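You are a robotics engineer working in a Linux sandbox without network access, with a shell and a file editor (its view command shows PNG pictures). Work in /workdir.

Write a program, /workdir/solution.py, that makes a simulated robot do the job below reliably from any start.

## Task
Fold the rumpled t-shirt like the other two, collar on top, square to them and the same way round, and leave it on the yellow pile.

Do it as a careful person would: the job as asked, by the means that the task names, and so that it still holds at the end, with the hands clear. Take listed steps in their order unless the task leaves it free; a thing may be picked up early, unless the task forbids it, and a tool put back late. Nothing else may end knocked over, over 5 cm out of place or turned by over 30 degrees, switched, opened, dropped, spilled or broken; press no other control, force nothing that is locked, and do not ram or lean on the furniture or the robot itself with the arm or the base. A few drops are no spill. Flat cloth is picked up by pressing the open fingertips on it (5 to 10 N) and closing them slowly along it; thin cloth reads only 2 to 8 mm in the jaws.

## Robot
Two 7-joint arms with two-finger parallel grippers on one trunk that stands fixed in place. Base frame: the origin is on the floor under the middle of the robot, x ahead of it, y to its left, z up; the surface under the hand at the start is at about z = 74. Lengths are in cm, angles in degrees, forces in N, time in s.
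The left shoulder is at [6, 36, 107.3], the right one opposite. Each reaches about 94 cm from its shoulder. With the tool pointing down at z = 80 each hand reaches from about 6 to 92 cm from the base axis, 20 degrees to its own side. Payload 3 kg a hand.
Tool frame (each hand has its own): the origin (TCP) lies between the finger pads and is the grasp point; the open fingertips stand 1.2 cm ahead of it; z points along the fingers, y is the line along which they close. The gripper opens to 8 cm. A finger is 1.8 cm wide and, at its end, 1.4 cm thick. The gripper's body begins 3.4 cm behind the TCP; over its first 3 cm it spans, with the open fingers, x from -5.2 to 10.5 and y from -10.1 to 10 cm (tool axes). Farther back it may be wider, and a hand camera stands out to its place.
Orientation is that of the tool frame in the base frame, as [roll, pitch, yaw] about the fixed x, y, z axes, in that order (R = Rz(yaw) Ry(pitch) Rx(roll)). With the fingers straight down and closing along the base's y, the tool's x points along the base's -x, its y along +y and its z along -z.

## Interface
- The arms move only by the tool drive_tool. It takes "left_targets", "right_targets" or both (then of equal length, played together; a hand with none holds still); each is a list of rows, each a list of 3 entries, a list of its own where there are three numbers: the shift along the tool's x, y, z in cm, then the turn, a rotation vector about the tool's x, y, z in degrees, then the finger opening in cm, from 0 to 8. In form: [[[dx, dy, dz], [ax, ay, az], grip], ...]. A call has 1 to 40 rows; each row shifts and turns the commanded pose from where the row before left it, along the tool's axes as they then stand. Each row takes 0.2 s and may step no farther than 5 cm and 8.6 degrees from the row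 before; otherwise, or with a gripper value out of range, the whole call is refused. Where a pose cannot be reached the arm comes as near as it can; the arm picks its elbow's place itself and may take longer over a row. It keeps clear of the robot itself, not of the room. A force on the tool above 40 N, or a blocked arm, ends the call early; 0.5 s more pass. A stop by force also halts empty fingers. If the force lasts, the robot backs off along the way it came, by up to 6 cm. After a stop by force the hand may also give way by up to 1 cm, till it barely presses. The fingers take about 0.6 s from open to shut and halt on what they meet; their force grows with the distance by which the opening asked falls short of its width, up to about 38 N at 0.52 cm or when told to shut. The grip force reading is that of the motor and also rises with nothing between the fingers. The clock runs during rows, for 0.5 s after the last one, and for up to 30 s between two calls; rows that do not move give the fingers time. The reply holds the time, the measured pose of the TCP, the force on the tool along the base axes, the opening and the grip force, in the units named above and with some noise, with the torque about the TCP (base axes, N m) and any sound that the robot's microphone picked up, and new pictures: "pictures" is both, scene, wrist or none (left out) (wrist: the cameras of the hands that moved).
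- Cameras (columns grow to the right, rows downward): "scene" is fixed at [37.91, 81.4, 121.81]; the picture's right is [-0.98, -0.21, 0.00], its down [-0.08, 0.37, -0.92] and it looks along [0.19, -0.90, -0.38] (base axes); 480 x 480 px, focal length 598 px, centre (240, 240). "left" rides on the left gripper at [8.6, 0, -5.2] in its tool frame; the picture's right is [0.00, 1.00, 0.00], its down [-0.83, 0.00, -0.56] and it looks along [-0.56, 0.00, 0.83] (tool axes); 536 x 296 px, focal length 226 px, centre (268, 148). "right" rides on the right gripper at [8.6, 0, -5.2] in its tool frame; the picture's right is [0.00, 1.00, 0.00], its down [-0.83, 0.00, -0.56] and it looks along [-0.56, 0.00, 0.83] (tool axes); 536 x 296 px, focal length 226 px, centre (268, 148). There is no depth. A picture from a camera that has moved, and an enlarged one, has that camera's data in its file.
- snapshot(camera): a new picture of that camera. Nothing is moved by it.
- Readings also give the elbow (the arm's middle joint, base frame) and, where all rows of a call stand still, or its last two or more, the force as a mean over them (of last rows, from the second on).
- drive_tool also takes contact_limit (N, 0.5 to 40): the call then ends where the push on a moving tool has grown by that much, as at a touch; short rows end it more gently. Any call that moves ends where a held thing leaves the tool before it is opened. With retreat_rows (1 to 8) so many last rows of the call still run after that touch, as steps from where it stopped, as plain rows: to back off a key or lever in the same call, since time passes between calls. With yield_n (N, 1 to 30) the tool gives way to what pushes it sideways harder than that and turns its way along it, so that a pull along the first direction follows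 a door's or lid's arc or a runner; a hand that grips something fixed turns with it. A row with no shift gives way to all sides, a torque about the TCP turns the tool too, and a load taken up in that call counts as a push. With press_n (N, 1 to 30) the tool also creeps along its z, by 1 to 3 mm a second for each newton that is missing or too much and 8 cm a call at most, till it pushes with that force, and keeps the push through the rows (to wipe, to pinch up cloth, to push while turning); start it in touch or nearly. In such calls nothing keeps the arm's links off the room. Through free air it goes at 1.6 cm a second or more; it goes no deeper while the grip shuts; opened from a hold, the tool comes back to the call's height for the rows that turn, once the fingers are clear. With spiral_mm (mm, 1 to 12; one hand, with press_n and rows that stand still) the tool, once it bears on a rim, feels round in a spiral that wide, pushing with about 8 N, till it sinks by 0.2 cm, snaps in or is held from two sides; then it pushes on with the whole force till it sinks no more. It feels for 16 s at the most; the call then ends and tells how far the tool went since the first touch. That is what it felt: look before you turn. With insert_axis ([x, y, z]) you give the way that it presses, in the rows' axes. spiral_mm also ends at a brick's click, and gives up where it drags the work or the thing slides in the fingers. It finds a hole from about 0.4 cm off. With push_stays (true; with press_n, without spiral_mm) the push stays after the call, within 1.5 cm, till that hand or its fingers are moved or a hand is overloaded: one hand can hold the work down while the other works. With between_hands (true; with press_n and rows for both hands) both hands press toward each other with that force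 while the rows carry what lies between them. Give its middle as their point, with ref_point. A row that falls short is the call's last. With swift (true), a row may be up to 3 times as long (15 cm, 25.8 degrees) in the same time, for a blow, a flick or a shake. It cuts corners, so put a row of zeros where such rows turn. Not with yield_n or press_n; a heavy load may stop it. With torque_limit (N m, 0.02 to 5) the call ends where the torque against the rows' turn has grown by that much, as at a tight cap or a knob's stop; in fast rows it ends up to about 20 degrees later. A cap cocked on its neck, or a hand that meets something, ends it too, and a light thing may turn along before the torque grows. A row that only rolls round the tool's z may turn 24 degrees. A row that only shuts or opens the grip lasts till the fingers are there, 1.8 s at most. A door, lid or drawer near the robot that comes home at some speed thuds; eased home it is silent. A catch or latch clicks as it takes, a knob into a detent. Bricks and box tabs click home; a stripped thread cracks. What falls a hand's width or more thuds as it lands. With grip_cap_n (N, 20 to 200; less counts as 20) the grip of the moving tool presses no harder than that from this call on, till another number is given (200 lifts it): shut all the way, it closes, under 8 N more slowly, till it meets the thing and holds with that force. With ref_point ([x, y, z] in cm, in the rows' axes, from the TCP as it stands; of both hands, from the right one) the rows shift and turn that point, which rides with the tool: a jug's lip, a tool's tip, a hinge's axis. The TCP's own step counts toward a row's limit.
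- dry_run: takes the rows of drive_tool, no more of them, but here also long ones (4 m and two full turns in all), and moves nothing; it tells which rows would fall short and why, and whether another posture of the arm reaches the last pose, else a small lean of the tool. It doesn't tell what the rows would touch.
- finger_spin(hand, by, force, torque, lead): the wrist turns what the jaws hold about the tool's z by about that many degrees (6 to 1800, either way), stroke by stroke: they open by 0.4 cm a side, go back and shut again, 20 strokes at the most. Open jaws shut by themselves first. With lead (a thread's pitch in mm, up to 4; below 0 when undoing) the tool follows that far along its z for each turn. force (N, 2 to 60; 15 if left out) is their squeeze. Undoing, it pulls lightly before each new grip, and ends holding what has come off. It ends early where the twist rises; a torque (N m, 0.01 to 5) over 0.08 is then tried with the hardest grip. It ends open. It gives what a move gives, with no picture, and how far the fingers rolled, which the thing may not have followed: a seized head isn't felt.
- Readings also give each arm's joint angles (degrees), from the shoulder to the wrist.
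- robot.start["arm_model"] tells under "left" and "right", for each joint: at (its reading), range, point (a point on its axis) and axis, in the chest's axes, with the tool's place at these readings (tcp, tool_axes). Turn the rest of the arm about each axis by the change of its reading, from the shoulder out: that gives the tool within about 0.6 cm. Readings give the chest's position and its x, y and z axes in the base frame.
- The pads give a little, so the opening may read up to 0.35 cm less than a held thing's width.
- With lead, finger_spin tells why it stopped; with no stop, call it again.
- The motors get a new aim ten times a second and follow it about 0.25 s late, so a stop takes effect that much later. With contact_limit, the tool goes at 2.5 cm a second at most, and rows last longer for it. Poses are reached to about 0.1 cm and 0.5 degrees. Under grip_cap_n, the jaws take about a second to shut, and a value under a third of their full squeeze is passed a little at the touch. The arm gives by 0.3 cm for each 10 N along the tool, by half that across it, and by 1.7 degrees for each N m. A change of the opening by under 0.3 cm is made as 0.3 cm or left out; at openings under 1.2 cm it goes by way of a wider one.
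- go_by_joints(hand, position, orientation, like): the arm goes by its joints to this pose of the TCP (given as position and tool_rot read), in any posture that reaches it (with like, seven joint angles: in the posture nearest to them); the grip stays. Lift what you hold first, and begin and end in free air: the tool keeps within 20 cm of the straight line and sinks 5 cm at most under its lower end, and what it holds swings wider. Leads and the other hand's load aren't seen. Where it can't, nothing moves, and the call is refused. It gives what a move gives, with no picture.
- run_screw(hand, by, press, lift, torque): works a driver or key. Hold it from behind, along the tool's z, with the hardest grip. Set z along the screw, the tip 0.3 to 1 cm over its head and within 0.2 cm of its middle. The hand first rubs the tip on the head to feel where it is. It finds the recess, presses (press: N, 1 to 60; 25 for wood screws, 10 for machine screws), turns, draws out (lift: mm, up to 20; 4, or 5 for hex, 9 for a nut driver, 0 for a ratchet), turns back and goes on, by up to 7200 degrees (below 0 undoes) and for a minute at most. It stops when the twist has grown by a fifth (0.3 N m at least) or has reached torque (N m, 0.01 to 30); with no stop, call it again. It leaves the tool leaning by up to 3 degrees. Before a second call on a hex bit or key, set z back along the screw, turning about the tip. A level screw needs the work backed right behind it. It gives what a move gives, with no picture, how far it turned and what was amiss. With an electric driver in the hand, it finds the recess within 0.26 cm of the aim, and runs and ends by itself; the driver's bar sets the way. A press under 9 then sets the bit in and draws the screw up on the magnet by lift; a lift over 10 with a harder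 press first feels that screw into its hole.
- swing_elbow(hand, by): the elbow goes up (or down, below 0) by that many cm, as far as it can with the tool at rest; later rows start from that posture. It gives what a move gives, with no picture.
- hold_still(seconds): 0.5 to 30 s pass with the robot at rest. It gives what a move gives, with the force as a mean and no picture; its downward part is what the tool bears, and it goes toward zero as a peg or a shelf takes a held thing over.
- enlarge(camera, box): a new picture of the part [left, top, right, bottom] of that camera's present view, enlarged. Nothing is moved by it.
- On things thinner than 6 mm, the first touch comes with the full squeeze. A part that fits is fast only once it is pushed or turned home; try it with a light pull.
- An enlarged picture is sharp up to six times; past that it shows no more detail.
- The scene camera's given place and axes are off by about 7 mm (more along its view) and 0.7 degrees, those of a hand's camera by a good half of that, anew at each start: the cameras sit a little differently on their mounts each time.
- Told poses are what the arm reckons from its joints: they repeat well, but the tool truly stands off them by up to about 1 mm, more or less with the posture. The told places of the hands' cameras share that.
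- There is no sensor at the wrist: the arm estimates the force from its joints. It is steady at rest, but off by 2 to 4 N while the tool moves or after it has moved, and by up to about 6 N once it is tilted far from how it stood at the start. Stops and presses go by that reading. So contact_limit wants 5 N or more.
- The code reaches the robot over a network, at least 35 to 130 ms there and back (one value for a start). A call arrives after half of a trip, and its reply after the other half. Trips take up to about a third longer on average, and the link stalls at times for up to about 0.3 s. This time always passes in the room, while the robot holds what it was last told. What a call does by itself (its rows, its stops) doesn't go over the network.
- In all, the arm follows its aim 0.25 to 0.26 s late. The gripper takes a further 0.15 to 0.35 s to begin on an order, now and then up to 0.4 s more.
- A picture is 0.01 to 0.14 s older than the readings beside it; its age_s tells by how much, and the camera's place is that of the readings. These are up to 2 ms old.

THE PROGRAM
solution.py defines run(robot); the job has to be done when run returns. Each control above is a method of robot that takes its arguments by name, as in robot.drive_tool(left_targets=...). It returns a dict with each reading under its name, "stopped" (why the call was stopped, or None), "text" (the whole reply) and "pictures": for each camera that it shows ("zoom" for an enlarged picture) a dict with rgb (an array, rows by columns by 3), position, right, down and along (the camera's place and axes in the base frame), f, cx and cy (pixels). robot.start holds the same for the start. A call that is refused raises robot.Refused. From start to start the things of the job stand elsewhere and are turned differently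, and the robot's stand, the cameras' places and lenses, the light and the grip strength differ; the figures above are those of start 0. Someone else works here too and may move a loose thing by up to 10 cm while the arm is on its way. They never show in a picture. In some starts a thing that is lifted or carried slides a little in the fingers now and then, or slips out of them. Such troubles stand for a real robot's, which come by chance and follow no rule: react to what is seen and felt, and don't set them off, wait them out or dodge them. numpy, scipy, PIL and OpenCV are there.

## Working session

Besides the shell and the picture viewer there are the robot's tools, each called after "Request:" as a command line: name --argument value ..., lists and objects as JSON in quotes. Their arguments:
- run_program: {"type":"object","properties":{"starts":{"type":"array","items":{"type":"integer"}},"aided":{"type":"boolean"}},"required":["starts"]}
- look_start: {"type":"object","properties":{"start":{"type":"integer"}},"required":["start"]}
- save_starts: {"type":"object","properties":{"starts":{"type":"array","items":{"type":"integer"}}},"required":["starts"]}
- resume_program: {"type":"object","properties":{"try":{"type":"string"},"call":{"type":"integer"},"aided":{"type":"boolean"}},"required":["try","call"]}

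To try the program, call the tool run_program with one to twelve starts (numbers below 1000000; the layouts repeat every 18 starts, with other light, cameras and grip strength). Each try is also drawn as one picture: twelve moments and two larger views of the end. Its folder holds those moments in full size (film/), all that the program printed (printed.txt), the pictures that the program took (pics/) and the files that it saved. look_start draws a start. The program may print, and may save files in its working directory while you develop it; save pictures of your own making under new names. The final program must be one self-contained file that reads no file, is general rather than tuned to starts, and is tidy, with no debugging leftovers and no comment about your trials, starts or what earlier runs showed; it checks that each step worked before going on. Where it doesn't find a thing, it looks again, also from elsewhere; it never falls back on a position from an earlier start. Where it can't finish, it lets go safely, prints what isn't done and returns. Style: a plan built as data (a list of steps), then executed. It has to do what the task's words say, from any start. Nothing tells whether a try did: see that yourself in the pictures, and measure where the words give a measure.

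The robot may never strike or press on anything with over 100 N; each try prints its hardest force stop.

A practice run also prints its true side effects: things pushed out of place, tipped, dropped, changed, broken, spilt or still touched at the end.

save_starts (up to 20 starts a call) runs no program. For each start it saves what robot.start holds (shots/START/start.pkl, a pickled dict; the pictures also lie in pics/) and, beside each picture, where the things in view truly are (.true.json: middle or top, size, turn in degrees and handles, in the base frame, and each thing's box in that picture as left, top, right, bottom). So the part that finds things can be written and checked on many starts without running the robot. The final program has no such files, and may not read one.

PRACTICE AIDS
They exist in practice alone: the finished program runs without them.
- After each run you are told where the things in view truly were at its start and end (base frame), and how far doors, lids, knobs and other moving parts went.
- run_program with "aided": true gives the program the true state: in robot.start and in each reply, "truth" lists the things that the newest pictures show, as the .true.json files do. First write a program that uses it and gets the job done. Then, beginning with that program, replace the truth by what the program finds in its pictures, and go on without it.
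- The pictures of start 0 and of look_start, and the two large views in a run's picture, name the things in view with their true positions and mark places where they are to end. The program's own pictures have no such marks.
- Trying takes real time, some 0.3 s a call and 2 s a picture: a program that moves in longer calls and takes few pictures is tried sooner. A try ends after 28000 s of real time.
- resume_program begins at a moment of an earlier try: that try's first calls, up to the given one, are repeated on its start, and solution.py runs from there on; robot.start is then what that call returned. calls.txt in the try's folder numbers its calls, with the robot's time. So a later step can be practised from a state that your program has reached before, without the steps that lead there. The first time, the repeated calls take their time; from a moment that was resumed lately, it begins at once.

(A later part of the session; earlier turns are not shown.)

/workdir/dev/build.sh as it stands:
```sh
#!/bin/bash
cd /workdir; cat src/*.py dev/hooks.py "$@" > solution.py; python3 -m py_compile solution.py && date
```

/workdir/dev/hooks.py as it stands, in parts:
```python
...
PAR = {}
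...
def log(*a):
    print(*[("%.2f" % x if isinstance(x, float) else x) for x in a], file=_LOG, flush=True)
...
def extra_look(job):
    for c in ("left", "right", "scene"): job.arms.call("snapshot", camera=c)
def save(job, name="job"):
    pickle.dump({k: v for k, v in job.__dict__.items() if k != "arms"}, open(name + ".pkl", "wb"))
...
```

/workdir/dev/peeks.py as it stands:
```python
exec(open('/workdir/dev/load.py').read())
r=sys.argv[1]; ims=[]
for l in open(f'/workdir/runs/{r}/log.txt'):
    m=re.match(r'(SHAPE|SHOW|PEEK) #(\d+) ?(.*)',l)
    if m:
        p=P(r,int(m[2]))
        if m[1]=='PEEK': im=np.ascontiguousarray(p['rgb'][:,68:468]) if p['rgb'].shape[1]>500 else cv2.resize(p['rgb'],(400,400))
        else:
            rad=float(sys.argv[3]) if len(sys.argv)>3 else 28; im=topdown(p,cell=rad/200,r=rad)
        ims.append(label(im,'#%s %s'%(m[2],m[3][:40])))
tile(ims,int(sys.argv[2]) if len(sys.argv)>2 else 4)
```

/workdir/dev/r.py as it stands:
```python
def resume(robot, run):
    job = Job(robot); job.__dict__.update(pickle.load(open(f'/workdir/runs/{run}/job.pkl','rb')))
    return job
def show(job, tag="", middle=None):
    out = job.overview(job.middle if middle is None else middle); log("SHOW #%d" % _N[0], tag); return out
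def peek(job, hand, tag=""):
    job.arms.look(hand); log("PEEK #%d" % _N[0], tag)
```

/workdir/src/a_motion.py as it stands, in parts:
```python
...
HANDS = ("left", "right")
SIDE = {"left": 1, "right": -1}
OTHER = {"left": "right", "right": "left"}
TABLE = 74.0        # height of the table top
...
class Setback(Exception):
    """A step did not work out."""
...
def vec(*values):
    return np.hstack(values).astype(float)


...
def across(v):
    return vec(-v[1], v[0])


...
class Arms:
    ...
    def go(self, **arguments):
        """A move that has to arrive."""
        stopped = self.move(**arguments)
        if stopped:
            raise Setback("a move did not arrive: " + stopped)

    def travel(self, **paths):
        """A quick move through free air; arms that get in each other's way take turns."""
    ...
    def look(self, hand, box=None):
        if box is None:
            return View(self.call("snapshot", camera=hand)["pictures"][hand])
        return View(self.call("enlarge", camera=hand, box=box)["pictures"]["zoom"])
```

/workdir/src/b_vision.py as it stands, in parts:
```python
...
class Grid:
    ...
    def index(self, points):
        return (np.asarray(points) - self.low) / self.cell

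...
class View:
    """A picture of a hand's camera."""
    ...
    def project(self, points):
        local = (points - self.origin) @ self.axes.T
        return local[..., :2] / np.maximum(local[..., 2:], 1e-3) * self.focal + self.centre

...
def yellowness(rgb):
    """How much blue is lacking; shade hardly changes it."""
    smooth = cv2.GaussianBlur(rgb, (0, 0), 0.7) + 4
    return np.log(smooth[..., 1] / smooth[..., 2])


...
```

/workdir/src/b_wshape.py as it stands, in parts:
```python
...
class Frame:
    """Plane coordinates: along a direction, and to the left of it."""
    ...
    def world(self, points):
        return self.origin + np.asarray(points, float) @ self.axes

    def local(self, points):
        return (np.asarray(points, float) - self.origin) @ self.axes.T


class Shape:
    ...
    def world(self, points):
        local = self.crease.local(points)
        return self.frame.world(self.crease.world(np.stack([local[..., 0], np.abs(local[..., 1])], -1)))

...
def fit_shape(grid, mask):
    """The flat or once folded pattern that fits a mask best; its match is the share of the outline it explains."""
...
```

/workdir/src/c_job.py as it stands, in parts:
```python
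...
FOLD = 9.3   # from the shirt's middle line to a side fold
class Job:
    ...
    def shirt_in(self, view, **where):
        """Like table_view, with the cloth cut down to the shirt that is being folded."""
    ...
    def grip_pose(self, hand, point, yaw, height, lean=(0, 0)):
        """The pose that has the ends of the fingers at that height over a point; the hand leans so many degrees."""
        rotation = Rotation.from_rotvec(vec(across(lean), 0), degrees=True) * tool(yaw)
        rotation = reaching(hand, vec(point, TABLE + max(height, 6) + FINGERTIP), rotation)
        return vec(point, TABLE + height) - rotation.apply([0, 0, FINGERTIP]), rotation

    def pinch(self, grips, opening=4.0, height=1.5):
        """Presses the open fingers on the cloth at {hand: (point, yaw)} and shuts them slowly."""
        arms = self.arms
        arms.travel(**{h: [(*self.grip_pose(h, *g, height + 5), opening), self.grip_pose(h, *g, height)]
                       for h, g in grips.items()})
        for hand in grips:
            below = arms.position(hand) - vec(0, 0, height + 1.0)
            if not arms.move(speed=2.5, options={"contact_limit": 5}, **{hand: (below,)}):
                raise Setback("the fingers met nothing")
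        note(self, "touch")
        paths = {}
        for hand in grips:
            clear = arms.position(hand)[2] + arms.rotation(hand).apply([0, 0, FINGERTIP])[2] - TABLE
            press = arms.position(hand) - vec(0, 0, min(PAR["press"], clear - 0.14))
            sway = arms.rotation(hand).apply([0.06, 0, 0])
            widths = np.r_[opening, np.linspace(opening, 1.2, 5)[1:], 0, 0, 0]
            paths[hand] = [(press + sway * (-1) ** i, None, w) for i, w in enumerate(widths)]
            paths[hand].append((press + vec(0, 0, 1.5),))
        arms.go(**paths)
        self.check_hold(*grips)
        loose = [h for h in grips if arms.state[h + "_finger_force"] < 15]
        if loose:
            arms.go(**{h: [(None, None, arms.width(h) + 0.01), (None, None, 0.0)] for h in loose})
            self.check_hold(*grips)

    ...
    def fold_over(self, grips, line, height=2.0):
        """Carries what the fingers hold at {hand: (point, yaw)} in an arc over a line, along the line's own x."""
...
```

Request:
resume_program --try "016_start0" --call 112 --aided true

```text
start 0: the program ran to its end; ended at 204 s after 27 calls; force stops 0; side effects: none; picture: runs/017_start0/film.png
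truly, at the start (base frame, cm): yellow pile top [52.2, -29.4, 78.0], turned -122.0 degrees; yellow t-shirt middle [70.3, 33.3, 76.2], its own corners (two of the hem, then the upper outer ends) [[75.0, 36.3, 74.3], [69.9, 32.7, 74.2], [66.2, 39.0, 74.1], [76.2, 22.5, 74.2]], the middle of its top edge [66.2, 29.2, 74.2], 22% lying open; yellow pile middle [51.5, -29.6, 77.1], turned -121.0 degrees; folded yellow t-shirt middle [52.4, -29.3, 75.0], turned -123.0 degrees
truly, at the end (base frame, cm): yellow pile top [52.2, -29.4, 78.0], turned -122.0 degrees; yellow t-shirt middle [53.2, -29.6, 79.7], its own corners (two of the hem, then the upper outer ends) [[61.5, -30.0, 78.3], [57.4, -38.2, 78.6], [52.5, -25.8, 81.4], [67.3, -31.8, 74.6]], the middle of its top edge [61.1, -35.6, 78.2], 27% lying open; yellow pile middle [51.5, -29.6, 77.1], turned -121.0 degrees; folded yellow t-shirt middle [52.4, -29.3, 75.0], turned -123.0 degrees
rect [55.  12.1] [18.1 44.7] 3.37 fill 0.92
   touch #3 t 168.70 l [74.4, 13.24, 75.52] Fz2.3 w4.0 g0.0 r [42.02, -33.49, 106.15] Fz0.4 w8.0 g0.1
   hold #4 t 171.20 l [74.34, 13.28, 76.75] Fz-0.9 w0.37 g10.7 r [42.04, -33.49, 106.15] Fz0.8 w8.0 g0.2
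   hold #5 t 172.40 l [74.35, 13.27, 76.78] Fz-0.6 w0.31 g38.0 r [42.02, -33.49, 106.15] Fz0.7 w8.0 g0.1
   TRUE #6 [[76.7, 16.3, 77.1], [78.1, 8.9, 76.8], [47.5, 16.9, 74.6], [41.7, 11.7, 76.2]] neck [35.4, 11.1, 74.2] open 0.50 top 77.80
PEEK #6 
   hold #7 t 177.50 l [40.14, 11.22, 78.74] Fz0.2 w0.31 g37.9 r [42.03, -33.51, 106.15] Fz0.0 w8.0 g0.0
   TRUE #11 [[38.6, 11.5, 74.4], [39.5, 2.6, 77.1], [47.5, 16.9, 74.6], [41.7, 11.6, 76.1]] neck [35.4, 11.1, 74.2] open 0.25 top 80.00
SHOW #11 
   TRUE #12 [[38.6, 11.5, 74.4], [39.5, 2.6, 77.1], [47.5, 16.9, 74.6], [41.7, 11.6, 76.1]] neck [35.4, 11.1, 74.2] open 0.25 top 80.00
PEEK #12 
rect [45.4 11.7] [18.2 22.9] 4.76 fill 0.89
   touch #15 t 189.00 l [41.75, 42.46, 105.97] Fz0.8 w8.0 g0.0 r [54.96, 12.51, 76.02] Fz2.2 w4.99 g0.0
   hold #16 t 191.50 l [41.77, 42.47, 105.96] Fz0.9 w8.0 g0.1 r [54.89, 12.46, 77.24] Fz-0.5 w0.47 g38.0
   TRUE #17 [[39.9, 11.6, 74.4], [40.4, 3.0, 76.8], [48.7, 17.2, 74.7], [43.2, 11.6, 76.1]] neck [36.7, 11.1, 74.2] open 0.24 top 80.10
PEEK #17 
   hold #18 t 196.20 l [41.76, 42.48, 105.97] Fz0.9 w8.0 g0.0 r [65.91, -38.03, 102.44] Fz0.5 w0.47 g38.1
   TRUE #19 [[64.5, -31.5, 80.9], [61.3, -40.6, 81.5], [69.2, -37.3, 94.5], [72.4, -37.3, 78.4]] neck [62.9, -35.7, 81.7] open 0.13 top 103.00
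PEEK #19 
   TRUE #20 [[62.0, -30.9, 81.4], [59.7, -40.0, 81.8], [68.8, -36.6, 94.3], [70.4, -32.8, 78.2]] neck [61.4, -35.0, 82.2] open 0.13 top 103.00
PEEK #20 
   hold #21 t 199.60 l [41.75, 42.46, 105.97] Fz0.3 w8.0 g0.1 r [45.81, -25.69, 81.95] Fz1.0 w0.47 g38.1
   TRUE #22 [[61.5, -30.0, 78.3], [57.3, -38.1, 78.7], [52.5, -25.7, 81.3], [67.3, -31.9, 74.7]] neck [61.1, -35.6, 78.2] open 0.25 top 83.20
PEEK #22 
   TRUE #26 [[61.5, -30.0, 78.3], [57.4, -38.2, 78.6], [52.5, -25.8, 81.4], [67.3, -31.8, 74.6]] neck [61.1, -35.6, 78.2] open 0.27 top 83.20
PEEK #26 
SHOW #26
   TRUE #27 [[61.5, -30.0, 78.3], [57.4, -38.2, 78.6], [52.5, -25.8, 81.4], [67.3, -31.8, 74.6]] neck [61.1, -35.6, 78.2] open 0.27 top 83.20
PEEK #27
```

```bash
cd /workdir; python3 dev/peeks.py 017_start0 4 20
```

```text
(no output)
```

View /workdir/view/m.png

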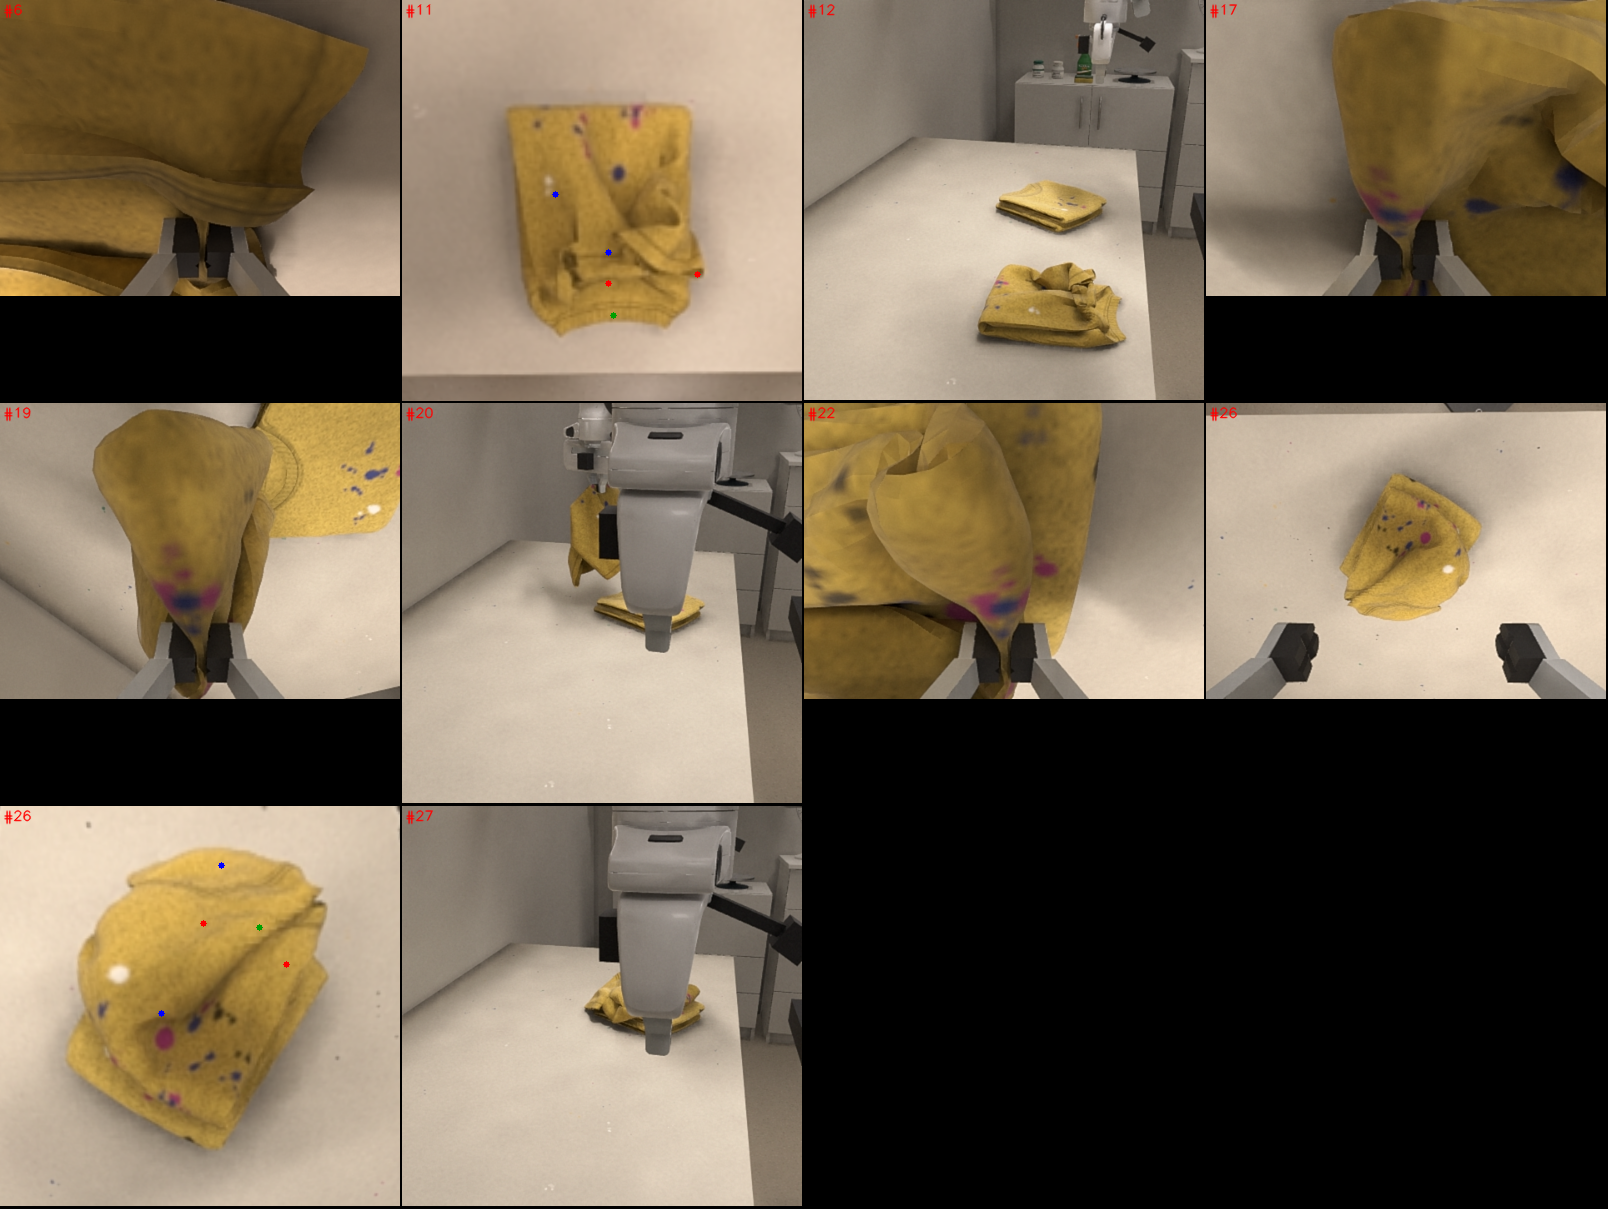

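```bash
cd /workdir
python3 - <<'E'
s=open('/workdir/src/c_job.py').read()
a=s.index('    def pinch(self'); b=s.index("        for hand in grips:\n            below")
s=s[:a]+'''    def pinch_edges(self, grips, bite, opening=4.0, height=2.5):
        """Pinches up that much cloth at {hand: (point of an edge, way into the cloth, yaw)}; returns where they are held."""
        arms = self.arms
        inset = bite - opening / 2
        arms.travel(**{h: [(*self.grip_pose(h, p + inset * way, yaw, height + 6), opening),
                           self.grip_pose(h, p + inset * way, yaw, height)] for h, (p, way, yaw) in grips.items()})
        edges = {h: self.edge_near(arms.look(h), p, way) for h, (p, way, _) in grips.items()}
        log("PEEK #%d" % _N[0], "edge shift", [edges[h] - grips[h][0] for h in grips])
        arms.go(**{h: self.grip_pose(h, edges[h] + inset * way, yaw, height - 1.0) for h, (_, way, yaw) in grips.items()})
        self.close_on_cloth(grips, opening, height - 1.0)
        return {h: edges[h] + bite * way for h, (_, way, _) in grips.items()}

    def edge_near(self, view, point, way):
        """Where the cloth begins on the line through a point, in a close view."""
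        steps, offsets = np.meshgrid(np.arange(-3.5, 3.55, 0.1), np.arange(-0.7, 0.75, 0.1))
        places = point + steps[..., None] * way + offsets[..., None] * across(way)
        pixels = np.float32(view.project(np.dstack([places, np.full(steps.shape, TABLE + 0.4)])))
        score = np.median(yellowness(cv2.remap(view.rgb, pixels[..., 0], pixels[..., 1], cv2.INTER_LINEAR)), 0)
        if score[-15:].mean() - score[:10].mean() < 0.25:
            raise Setback("the edge of the shirt is not where it was")
        return point + way * steps[0, np.argmax(score > (score[-15:].mean() + score[:10].mean()) / 2)]

    def pinch(self, grips, opening=4.0, height=1.5):
        """Pinches the cloth at {hand: (point, yaw)}."""
        self.arms.travel(**{h: [(*self.grip_pose(h, *g, height + 5), opening), self.grip_pose(h, *g, height)]
                            for h, g in grips.items()})
        self.close_on_cloth(grips, opening, height)

    def close_on_cloth(self, grips, opening, height):
        """Presses the open fingers on the cloth below them and shuts them slowly."""
        arms = self.arms
'''+s[b:]
open('/workdir/src/c_job.py','w').write(s)
E
cat > dev/f1.py <<'E'
def side_fold(job, grid, mask, frame, side, bite, height):
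    a = job.arms
    pts = frame.local(grid.xy[mask]) * (1, side)
    hem_u = np.percentile(pts[(pts[:,1] > 10) & (pts[:,0] < 8), 0], 1)
    sl = pts[pts[:,0] > 24]; tip = sl[np.argmax(sl[:,1])]
    holds = [vec(u, pts[np.abs(pts[:,0] - u) < 0.3, 1].max()) for u in (hem_u + 1.8, tip[0] - 0.3)]
    places = sorted([frame.world(p * (1, side)) for p in holds], key=lambda p: p[0])
    line = Frame(frame.world((0, side * FOLD)), frame.angle - 90 * side)
    far = PAR['far']; ang = (frame.angle + 90) % 180 - 90
    grips = {far: (places[1], line.axes[0], ang - 180 * SIDE[far]), OTHER[far]: (places[0], line.axes[0], ang)}
    log('holds', holds, grips)
    a.travel(**{h: (*job.grip_pose(h, g[0], g[2], 16), 4.0) for h, g in grips.items()})
    held = job.pinch_edges(grips, bite)
    zoom(job, *HANDS)
    job.fold_over({h: (held[h], grips[h][2]) for h in grips}, line, height)
def zoom(job, *hands):
    for h in hands: job.arms.look(h, [178, 116, 358, 296]); log("PEEK #%d" % _N[0], h)
E
cat > dev/e7.py <<'E'
def run(robot):
    PAR.update(press=0.2, loss=1.0, lean=15.0, sweep=3.0, far='left')
    job = resume(robot, '012_start0'); a = job.arms
    try:
        grid, rgb, mask, seen = job.shirt_in(View(robot.start['pictures']['left']), height=TABLE + 0.6)
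        shape = fit_shape(grid, mask); frame = shape.frame
        side_fold(job, grid, mask, frame, 1, 2.2, 1.4)
        side_fold(job, grid, mask, frame, -1, 2.9, 1.7)
        show(job); save(job); peek(job, 'scene')
    except Exception as e:
        log(traceback.format_exc()); extra_look(job)
    print(''.join(l for l in open('log.txt') if 'TRUE' not in l)[-2500:])
E
dev/build.sh dev/r.py dev/f1.py dev/e7.py
```

```text
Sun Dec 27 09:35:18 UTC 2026
```

Request:
resume_program --try "012_start0" --call 83 --aided true

```text
start 0: the program ran to its end; ended at 153 s after 31 calls; force stops 0; side effects: none; picture: runs/018_start0/film.png
truly, at the start (base frame, cm): yellow pile top [52.2, -29.4, 78.0], turned -122.0 degrees; yellow t-shirt middle [70.3, 33.3, 76.2], its own corners (two of the hem, then the upper outer ends) [[75.0, 36.3, 74.3], [69.9, 32.7, 74.2], [66.2, 39.0, 74.1], [76.2, 22.5, 74.2]], the middle of its top edge [66.2, 29.2, 74.2], 22% lying open; yellow pile middle [51.5, -29.6, 77.1], turned -121.0 degrees; folded yellow t-shirt middle [52.4, -29.3, 75.0], turned -123.0 degrees
truly, at the end (base frame, cm): yellow pile top [52.2, -29.4, 78.0], turned -122.0 degrees; yellow t-shirt middle [54.4, 13.1, 74.7], its own corners (two of the hem, then the upper outer ends) [[75.7, 18.0, 75.7], [76.8, 10.5, 75.2], [44.4, 16.5, 75.3], [40.1, 15.5, 75.9]], the middle of its top edge [34.6, 11.0, 74.2], 58% lying open; yellow pile middle [51.5, -29.6, 77.1], turned -121.0 degrees; folded yellow t-shirt middle [52.4, -29.3, 75.0], turned -123.0 degrees
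holds [array([ 0.8, 15.8]), array([30.9, 24.5])] {'left': (array([75.2, -2.8]), array([-0.,  1.]), np.float64(-177.9604738194655)), 'right': (array([ 45.5, -12.6]), array([-0.,  1.]), np.float64(2.0395261805344944))}
PEEK #4 edge shift [array([0., 0.]), array([-0. ,  0.1])]
   touch #7 t 118.10 l [75.21, -2.49, 75.64] Fz1.7 w4.0 g0.0 r [45.46, -12.32, 75.51] Fz2.2 w4.0 g0.1
   hold #8 t 120.70 l [75.27, -2.48, 76.85] Fz1.4 w0.25 g11.3 r [45.43, -12.36, 76.75] Fz-0.4 w0.25 g16.0
   hold #9 t 122.20 l [75.26, -2.5, 76.85] Fz1.4 w0.22 g37.8 r [45.46, -12.35, 76.76] Fz-0.5 w0.25 g15.7
PEEK #10 left
PEEK #11 right
   hold #12 t 126.10 l [74.81, 7.25, 76.64] Fz1.2 w0.22 g37.9 r [44.55, 14.87, 76.43] Fz1.7 w0.25 g15.5
holds [array([ 1.7, 16.1]), array([35.7, 19.5])] {'left': (array([73.2, 29. ]), array([ 0., -1.]), np.float64(-177.9604738194655)), 'right': (array([39.1, 31.2]), array([ 0., -1.]), np.float64(2.0395261805344944))}
PEEK #18 edge shift [array([ 0.1, -1.7]), array([ 0.1, -2.6])]
   touch #21 t 140.10 l [73.33, 26.38, 75.56] Fz0.9 w4.03 g0.0 r [39.24, 27.7, 75.65] Fz3.0 w4.03 g0.0
   hold #22 t 143.00 l [73.34, 26.4, 76.85] Fz1.0 w0.28 g37.9 r [39.22, 27.67, 76.87] Fz0.4 w0.47 g12.6
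   hold #23 t 144.40 l [73.34, 26.39, 76.85] Fz1.0 w0.28 g38.4 r [39.22, 27.67, 76.88] Fz0.2 w0.37 g37.7
PEEK #24 left
PEEK #25 right
   hold #26 t 146.80 l [73.59, 20.75, 76.86] Fz0.7 w0.28 g37.8 r [39.66, 17.11, 76.95] Fz1.2 w0.34 g38.9
SHOW #30 
PEEK #31
```

```bash
cd /workdir; python3 dev/peeks.py 018_start0 4 25
```

```text
(no output)
```

```bash
cd /workdir; ls; ls dev src runs; wc -l src/*.py dev/*.py
```

```text
__pycache__
dev
pics
runs
shots
solution.py
src
start0
view
dev:
build.sh
e1.py
e2.py
e3.py
e4.py
e5.py
e6.py
e7.py
e8.py
e9.py
f1.py
f2.py
geo.py
hooks.py
lib0.py
load.py
mont.py
peeks.py
r.py
shapes.py

runs:
002_start0
003_start0
004_start0
004_start18
004_start36
004_start54
005_start7
006_start1
006_start10
006_start11
006_start12
006_start2
006_start3
006_start4
006_start5
006_start6
006_start7
006_start8
006_start9
007_start0
007_start1
007_start10
007_start11
007_start14
007_start15
007_start16
007_start3
007_start4
007_start5
007_start7
007_start8
008_start15
009_start0
010_start0
011_start0
011_start1
011_start10
011_start11
011_start14
011_start15
011_start16
011_start2
011_start4
011_start6
011_start8
011_start9
012_start0
013_start0
014_start0
015_start0
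016_start0
017_start0
018_start0

src:
a_motion.py
b_vision.py
b_wshape.py
c_job.py
  182 src/a_motion.py
  138 src/b_vision.py
  133 src/b_wshape.py
  385 src/c_job.py
    7 dev/e1.py
   17 dev/e2.py
   23 dev/e3.py
   21 dev/e4.py
   34 dev/e5.py
   23 dev/e6.py
   12 dev/e7.py
   14 dev/e8.py
   11 dev/e9.py
   17 dev/f1.py
   39 dev/f2.py
   11 dev/geo.py
   30 dev/hooks.py
   89 dev/lib0.py
   37 dev/load.py
   15 dev/mont.py
   11 dev/peeks.py
    7 dev/r.py
   11 dev/shapes.py
 1267 total
```

View /workdir/view/m.png

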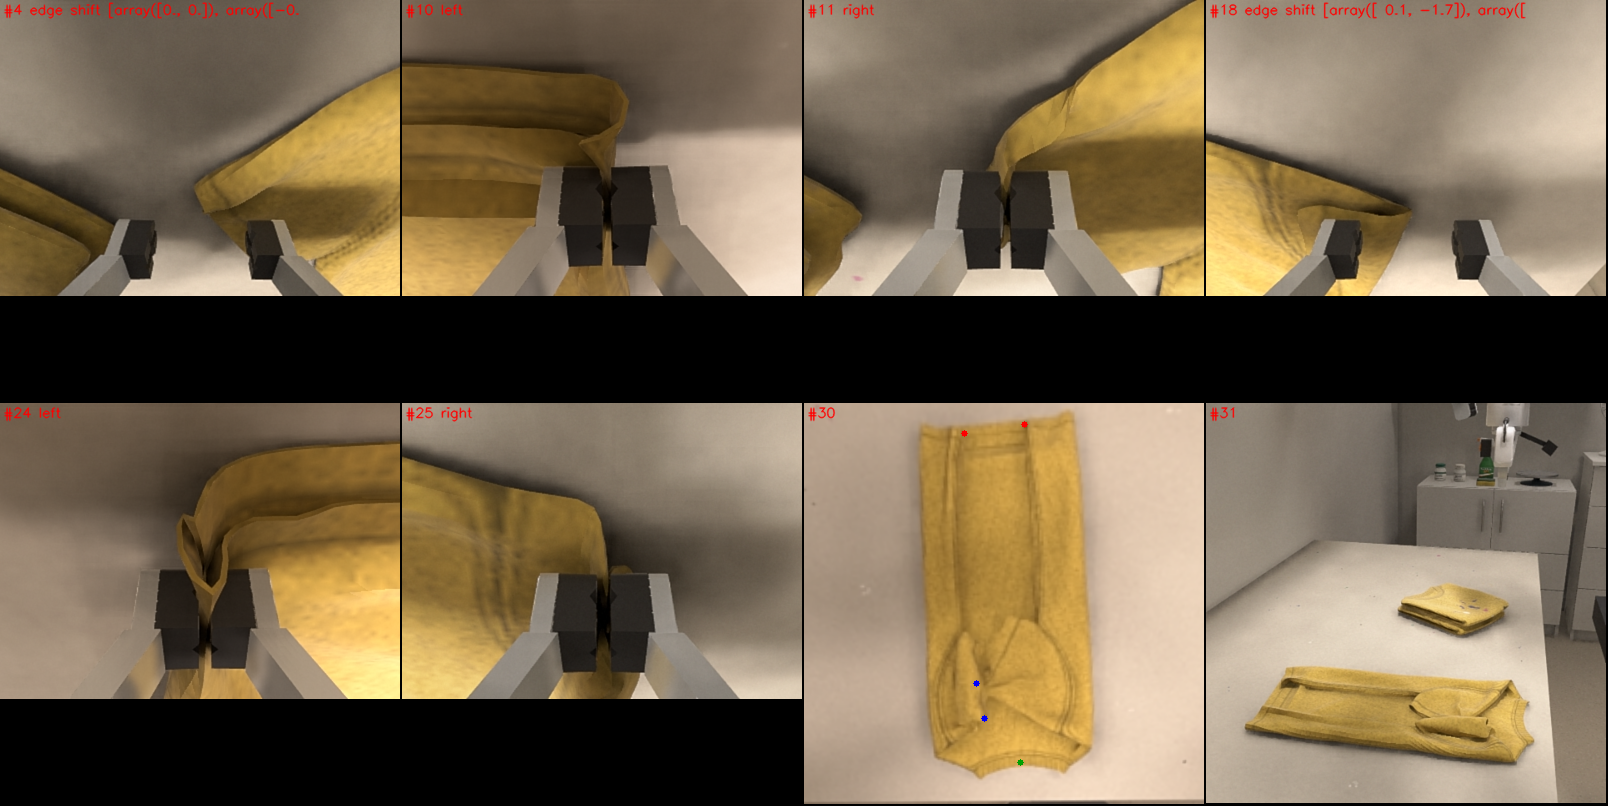

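```bash
cd /workdir; cat src/a_motion.py src/b_vision.py
```

```text
"""Fold a rumpled t-shirt and lay it on the pile of folded ones.  Lengths in cm, angles in degrees."""
import cv2
import numpy as np
from scipy import ndimage, optimize
from scipy.spatial.transform import Rotation

HANDS = ("left", "right")
SIDE = {"left": 1, "right": -1}
OTHER = {"left": "right", "right": "left"}
TABLE = 74.0        # height of the table top
FINGERTIP = 1.22    # from the grasp point to the ends of the fingers
OPEN = 8.0
HELD = 0.08         # jaws that read more than this have cloth between them
ARM_LENGTH = 71.0   # shoulder to wrist, with the elbow still a little bent


class Setback(Exception):
    """A step did not work out."""


# ---------------------------------------------------------------- geometry

def vec(*values):
    return np.hstack(values).astype(float)


def norm(v):
    return float(np.linalg.norm(v))


def unit(v):
    return np.asarray(v, float) / max(norm(v), 1e-9)


def heading(angle):
    return vec(np.cos(np.radians(angle)), np.sin(np.radians(angle)))


def bearing(v):
    return float(np.degrees(np.arctan2(v[1], v[0])))


def across(v):
    return vec(-v[1], v[0])


def wrap(angle):
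    return (angle + 180) % 360 - 180


def about_z(angle):
    return Rotation.from_euler("z", angle, degrees=True)


def tool(yaw=0.0, tilt=0.0, roll=0.0):
    """Fingers down, camera looking toward yaw; tilt swings the fingers that way, roll to the left of it."""
    return Rotation.from_euler("ZYX", [yaw, -tilt, roll], degrees=True) * Rotation.from_euler("y", 180, degrees=True)


def shoulder(hand):
    return vec(6, 36 * SIDE[hand], 107.3)


def stretch(hand, position, rotation):
    """Distance from the shoulder to the wrist at a pose of the tool."""
    axis = rotation.apply([0, 0, 1])
    arm = position - 20.7 * axis - shoulder(hand)
    along = arm @ axis
    return float(np.hypot(along, norm(arm - along * axis) - 8.8))


def yaw_of(hand, position, rotation):
    """The yaw of a pose, counted the way round that the wrist can turn."""
    middle = bearing(position[:2] - shoulder(hand)[:2]) - 45 * SIDE[hand]
    return middle + wrap(bearing(rotation.apply([0, 1, 0])) - 90 - middle)


def wrist_yaw(hand, point, yaw, period=360, prefer=None):
    """Of the yaws that differ by a period, the one that suits the wrist at that point."""
    middle = bearing(point[:2] - shoulder(hand)[:2]) - 45 * SIDE[hand]
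    options = [yaw + k * period for k in range(-4, 5)]
    options = [y for y in options if abs(y - middle) < 150] or [min(options, key=lambda y: abs(y - middle))]
    return min(options, key=lambda y: abs(y - (middle if prefer is None else prefer)))


def reaching(hand, position, rotation):
    """The rotation, leant away from the shoulder as far as it takes to reach the position."""
    axis = vec(-across(unit(position[:2] - shoulder(hand)[:2])), 0)
    for lean in range(0, 62, 2):
        leant = Rotation.from_rotvec(axis * lean, degrees=True) * rotation
        if stretch(hand, position, leant) <= ARM_LENGTH:
            break
    return leant


# ---------------------------------------------------------------- arms

class Arms:
    """Moves the hands through way points (position, rotation, opening); None keeps a value."""

    def __init__(self, robot):
        self.robot = robot
        self.state = dict(robot.start)
        self.opening = {h: 0.0 if self.width(h) < 1.5 else min(OPEN, round(self.width(h), 1)) for h in HANDS}

    def position(self, hand):
        return vec(self.state[hand + "_position"])

    def rotation(self, hand):
        return Rotation.from_euler("xyz", self.state[hand + "_tool_rot"], degrees=True)

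    def width(self, hand):
        return self.state[hand + "_grip_width"]

    def holds(self, hand):
        return HELD < self.width(hand) < 3.0

    def call(self, control, **arguments):
        reply = getattr(self.robot, control)(**arguments)
        self.state.update(reply)
        return reply

    def move(self, speed=24.0, spin=42.0, options=None, **paths):
        """Plays paths of equally many way points together; returns why the move stopped, if it did."""
        paths = {h: p if isinstance(p, list) else [p] for h, p in paths.items()}
        now = {h: (self.position(h), self.rotation(h), self.opening[h]) for h in paths}
        rows = {h: [] for h in paths}
        for points in zip(*paths.values()):
            goal = {}
            for h, point in zip(paths, points):
                point = tuple(point) + (None,) * (3 - len(point))
                goal[h] = tuple(old if new is None else new for old, new in zip(now[h], point))
            swing = {h: yaw_of(h, *goal[h][:2]) - yaw_of(h, *now[h][:2]) for h in paths}
            rest = {h: (now[h][1].inv() * about_z(-swing[h]) * goal[h][1]).as_rotvec(degrees=True) for h in paths}
            seconds = max(max(norm(goal[h][0] - now[h][0]) / speed, (abs(swing[h]) + norm(rest[h])) / spin) for h in paths)
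            count = max(1, int(np.ceil(seconds / 0.2 - 1e-6)))
            for h in paths:
                frames = [about_z(swing[h] * t) * now[h][1] * Rotation.from_rotvec(rest[h] * t, degrees=True)
                          for t in np.linspace(0, 1, count + 1)]
                for frame, following in zip(frames, frames[1:]):
                    shift = frame.inv().apply(goal[h][0] - now[h][0]) / count
                    turn = (frame.inv() * following).as_rotvec(degrees=True)
                    rows[h].append([shift.tolist(), turn.tolist(), float(goal[h][2])])
            now = goal
        options = dict(options or {})
        if speed > 24.9 or spin > 42.9:
            options["swift"] = True
        for h in paths:
            self.opening[h] = now[h][2]
        for first in range(0, len(next(iter(rows.values()))), 40):
            reply = self.call("drive_tool", **{h + "_targets": rows[h][first:first + 40] for h in rows}, **options)
            if reply["stopped"]:
                return reply["stopped"]
        if "press_n" not in options and any(norm(self.position(h) - now[h][0]) > 2.0 for h in paths):
            return "out of reach"
        return None

    def go(self, **arguments):
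        """A move that has to arrive."""
        stopped = self.move(**arguments)
        if stopped:
            raise Setback("a move did not arrive: " + stopped)

    def travel(self, **paths):
        """A quick move through free air; arms that get in each other's way take turns."""
        stopped = self.move(speed=50.0, spin=100.0, **paths)
        waiting = list(paths) * 2 if stopped and "force" not in stopped else []
        while waiting and stopped:
            hand = waiting.pop(0)
            goal = paths[hand][-1] if isinstance(paths[hand], list) else paths[hand]
            if not self.move(speed=24.0, spin=42.0, **{hand: goal}):
                paths.pop(hand)
                waiting = [h for h in waiting if h != hand]
                stopped = stopped if paths else None
        if stopped:
            raise Setback("a move did not arrive: " + stopped)

    def look(self, hand, box=None):
        if box is None:
            return View(self.call("snapshot", camera=hand)["pictures"][hand])
        return View(self.call("enlarge", camera=hand, box=box)["pictures"]["zoom"])


# ---------------------------------------------------------------- pictures

class Grid:
    """A map of a horizontal rectangle; its rows run along x, its columns along y."""

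    def __init__(self, low, high, cell=0.2):
        self.low, self.cell = vec(low), cell
        axes = [np.arange(a, b, cell) for a, b in zip(low, high)]
        self.xy = np.stack(np.meshgrid(*axes, indexing="ij"), -1)
        self.shape = self.xy.shape[:2]

    def index(self, points):
        return (np.asarray(points) - self.low) / self.cell

    def fill(self, polygon):
        mask = np.zeros(self.shape, np.uint8)
        cv2.fillPoly(mask, [np.round(self.index(polygon)[:, ::-1] * 16).astype(np.int32)], 1, shift=4)
        return mask > 0

    def sample(self, image, points):
        return ndimage.map_coordinates(image, np.moveaxis(self.index(points), -1, 0), order=1, mode="nearest")

    def depth(self, mask):
        """Signed distance from the outline of a mask, positive inside."""
        inside = ndimage.distance_transform_edt(mask)
        outside = ndimage.distance_transform_edt(~mask)
        return np.where(mask, inside - 0.5, 0.5 - outside) * self.cell

    def blobs(self, mask, least=15.0):
        """Connected parts of a mask, the largest first."""
        labels, count = ndimage.label(mask)
        areas = np.bincount(labels.ravel())[1:] * self.cell ** 2
        return [labels == i + 1 for i in np.argsort(-areas) if areas[i] >= least]

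    def outline(self, mask):
        contours, _ = cv2.findContours(mask.astype(np.uint8), cv2.RETR_EXTERNAL, cv2.CHAIN_APPROX_NONE)
        return max(contours, key=len)[:, 0, ::-1] * self.cell + self.low


class View:
    """A picture of a hand's camera."""

    def __init__(self, picture):
        self.rgb = np.asarray(picture["rgb"], np.float32)
        self.origin = vec(picture["position"])
        self.axes = np.array([picture["right"], picture["down"], picture["along"]], float)
        self.focal = picture["f"]
        self.centre = vec(picture["cx"], picture["cy"]) - 0.5

    def project(self, points):
        local = (points - self.origin) @ self.axes.T
        return local[..., :2] / np.maximum(local[..., 2:], 1e-3) * self.focal + self.centre

    def rays(self, pixels):
        slopes = (pixels - self.centre) / self.focal
        return np.concatenate([slopes, np.ones_like(slopes[..., :1])], -1) @ self.axes

    def rectify(self, grid, height):
        """The picture laid on a grid at that height, and which cells the open fingers leave in view."""
        pixels = self.project(np.dstack([grid.xy, np.full(grid.shape, height)])).astype(np.float32)
        rgb = cv2.remap(self.rgb, pixels[..., 0], pixels[..., 1], cv2.INTER_LINEAR, borderMode=cv2.BORDER_REPLICATE)
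        right, down = np.moveaxis((pixels - self.centre) / self.focal, -1, 0)
        seen = np.all((pixels >= 1) & (pixels <= vec(self.rgb.shape[1::-1]) - 2), -1)
        return rgb, seen & ~((down > 0.27) & (np.abs(right) > 0.33) & (np.abs(right) < 0.1 + 1.8 * down))


def yellowness(rgb):
    """How much blue is lacking; shade hardly changes it."""
    smooth = cv2.GaussianBlur(rgb, (0, 0), 0.7) + 4
    return np.log(smooth[..., 1] / smooth[..., 2])


def cloth_mask(rgb, valid):
    """Yellow cloth with the paint spots on it, told from the bare table by its colour."""
    score = yellowness(rgb)
    if valid.sum() < 100:
        return np.zeros_like(valid)
    bare = np.percentile(score[valid], 12)
    strong = valid & (score > bare + 0.4)
    if strong.sum() < 30:
        return np.zeros_like(valid)
    plain = valid & (score < bare + 0.2)
    mask = valid & (score > np.median(score[plain]) * 0.58 + np.median(score[strong]) * 0.42)
    return ndimage.binary_opening(ndimage.binary_fill_holes(mask), iterations=1)


def table_edges(views):
    """The table's near, right and left edge, as the strongest straight steps in brightness."""
    grid = Grid((16, -125), (80, 95), 0.4)
    steps = []
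    for view in views:
        rgb, seen = view.rectify(grid, TABLE)
        light = cv2.GaussianBlur(np.log(rgb.mean(2) + 8), (0, 0), 1.0)
        cloth = yellowness(rgb) > np.median(yellowness(rgb)[seen]) + 0.35
        seen = ndimage.binary_erosion(seen, iterations=4) & (grid.depth(cloth) < -3.5)
        steps.append([np.where(seen, np.clip(g, -0.03, 0.03), np.nan) for g in np.gradient(light)])

    def profile(axis, span):
        stack = np.concatenate([np.compress(span, s[axis], 1 - axis) for s in steps], 1 - axis)
        count = np.isfinite(stack).sum(1 - axis)
        return np.nansum(stack, 1 - axis) / np.maximum(count, 30), count

    xs, ys = grid.xy[:, 0, 0], grid.xy[0, :, 1]
    near = xs[np.argmax(profile(0, np.abs(ys + 15) < 60)[0] * (xs > 21))]
    rise, count = profile(1, (xs > near + 2) & (xs < near + 26))
    inside = ys[np.argmax(ndimage.uniform_filter1d(np.nansum([s[0][np.abs(xs - near) < 0.7].sum(0) for s in steps], 0), 200))]
    edges = []
    for side in (-1, 1):
        fall = -side * rise * (side * (ys - inside) > 15)
        found = np.flatnonzero(fall > 0.016)
        if len(found):
            first = ys[found][np.argmin(np.abs(ys[found] - inside))]
            edges.append(ys[np.argmax(fall * (np.abs(ys - first) < 1.5))])
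        else:
            edges.append(side * np.max(side * ys[count > 15]))
    return near, edges[0], edges[1]


def rectangle(points):
    """Middle, sides (short, long) and direction of the long side of the least rectangle round the points."""
    middle, (a, b), angle = cv2.minAreaRect(np.float32(points))
    return vec(middle), vec(min(a, b), max(a, b)), heading(angle if a > b else angle + 90)


def corners(middle, sides, direction):
    half = np.array([across(direction) * sides[0], direction * sides[1]]) / 2
    return middle + np.array([[1, 1], [-1, 1], [-1, -1], [1, -1]]) @ half


def tip_of(grid, mask, direction):
    """The outermost point of a mask in a direction, and the way from there into the cloth."""
    points = grid.xy[mask]
    reach = points @ direction
    tip = points[np.argmax(reach)]
    tip = points[(reach > reach.max() - 0.3) & (np.linalg.norm(points - tip, axis=1) < 1.5)].mean(0)
    return tip, unit(points[np.linalg.norm(points - tip, axis=1) < 4.5].mean(0) - tip)
```

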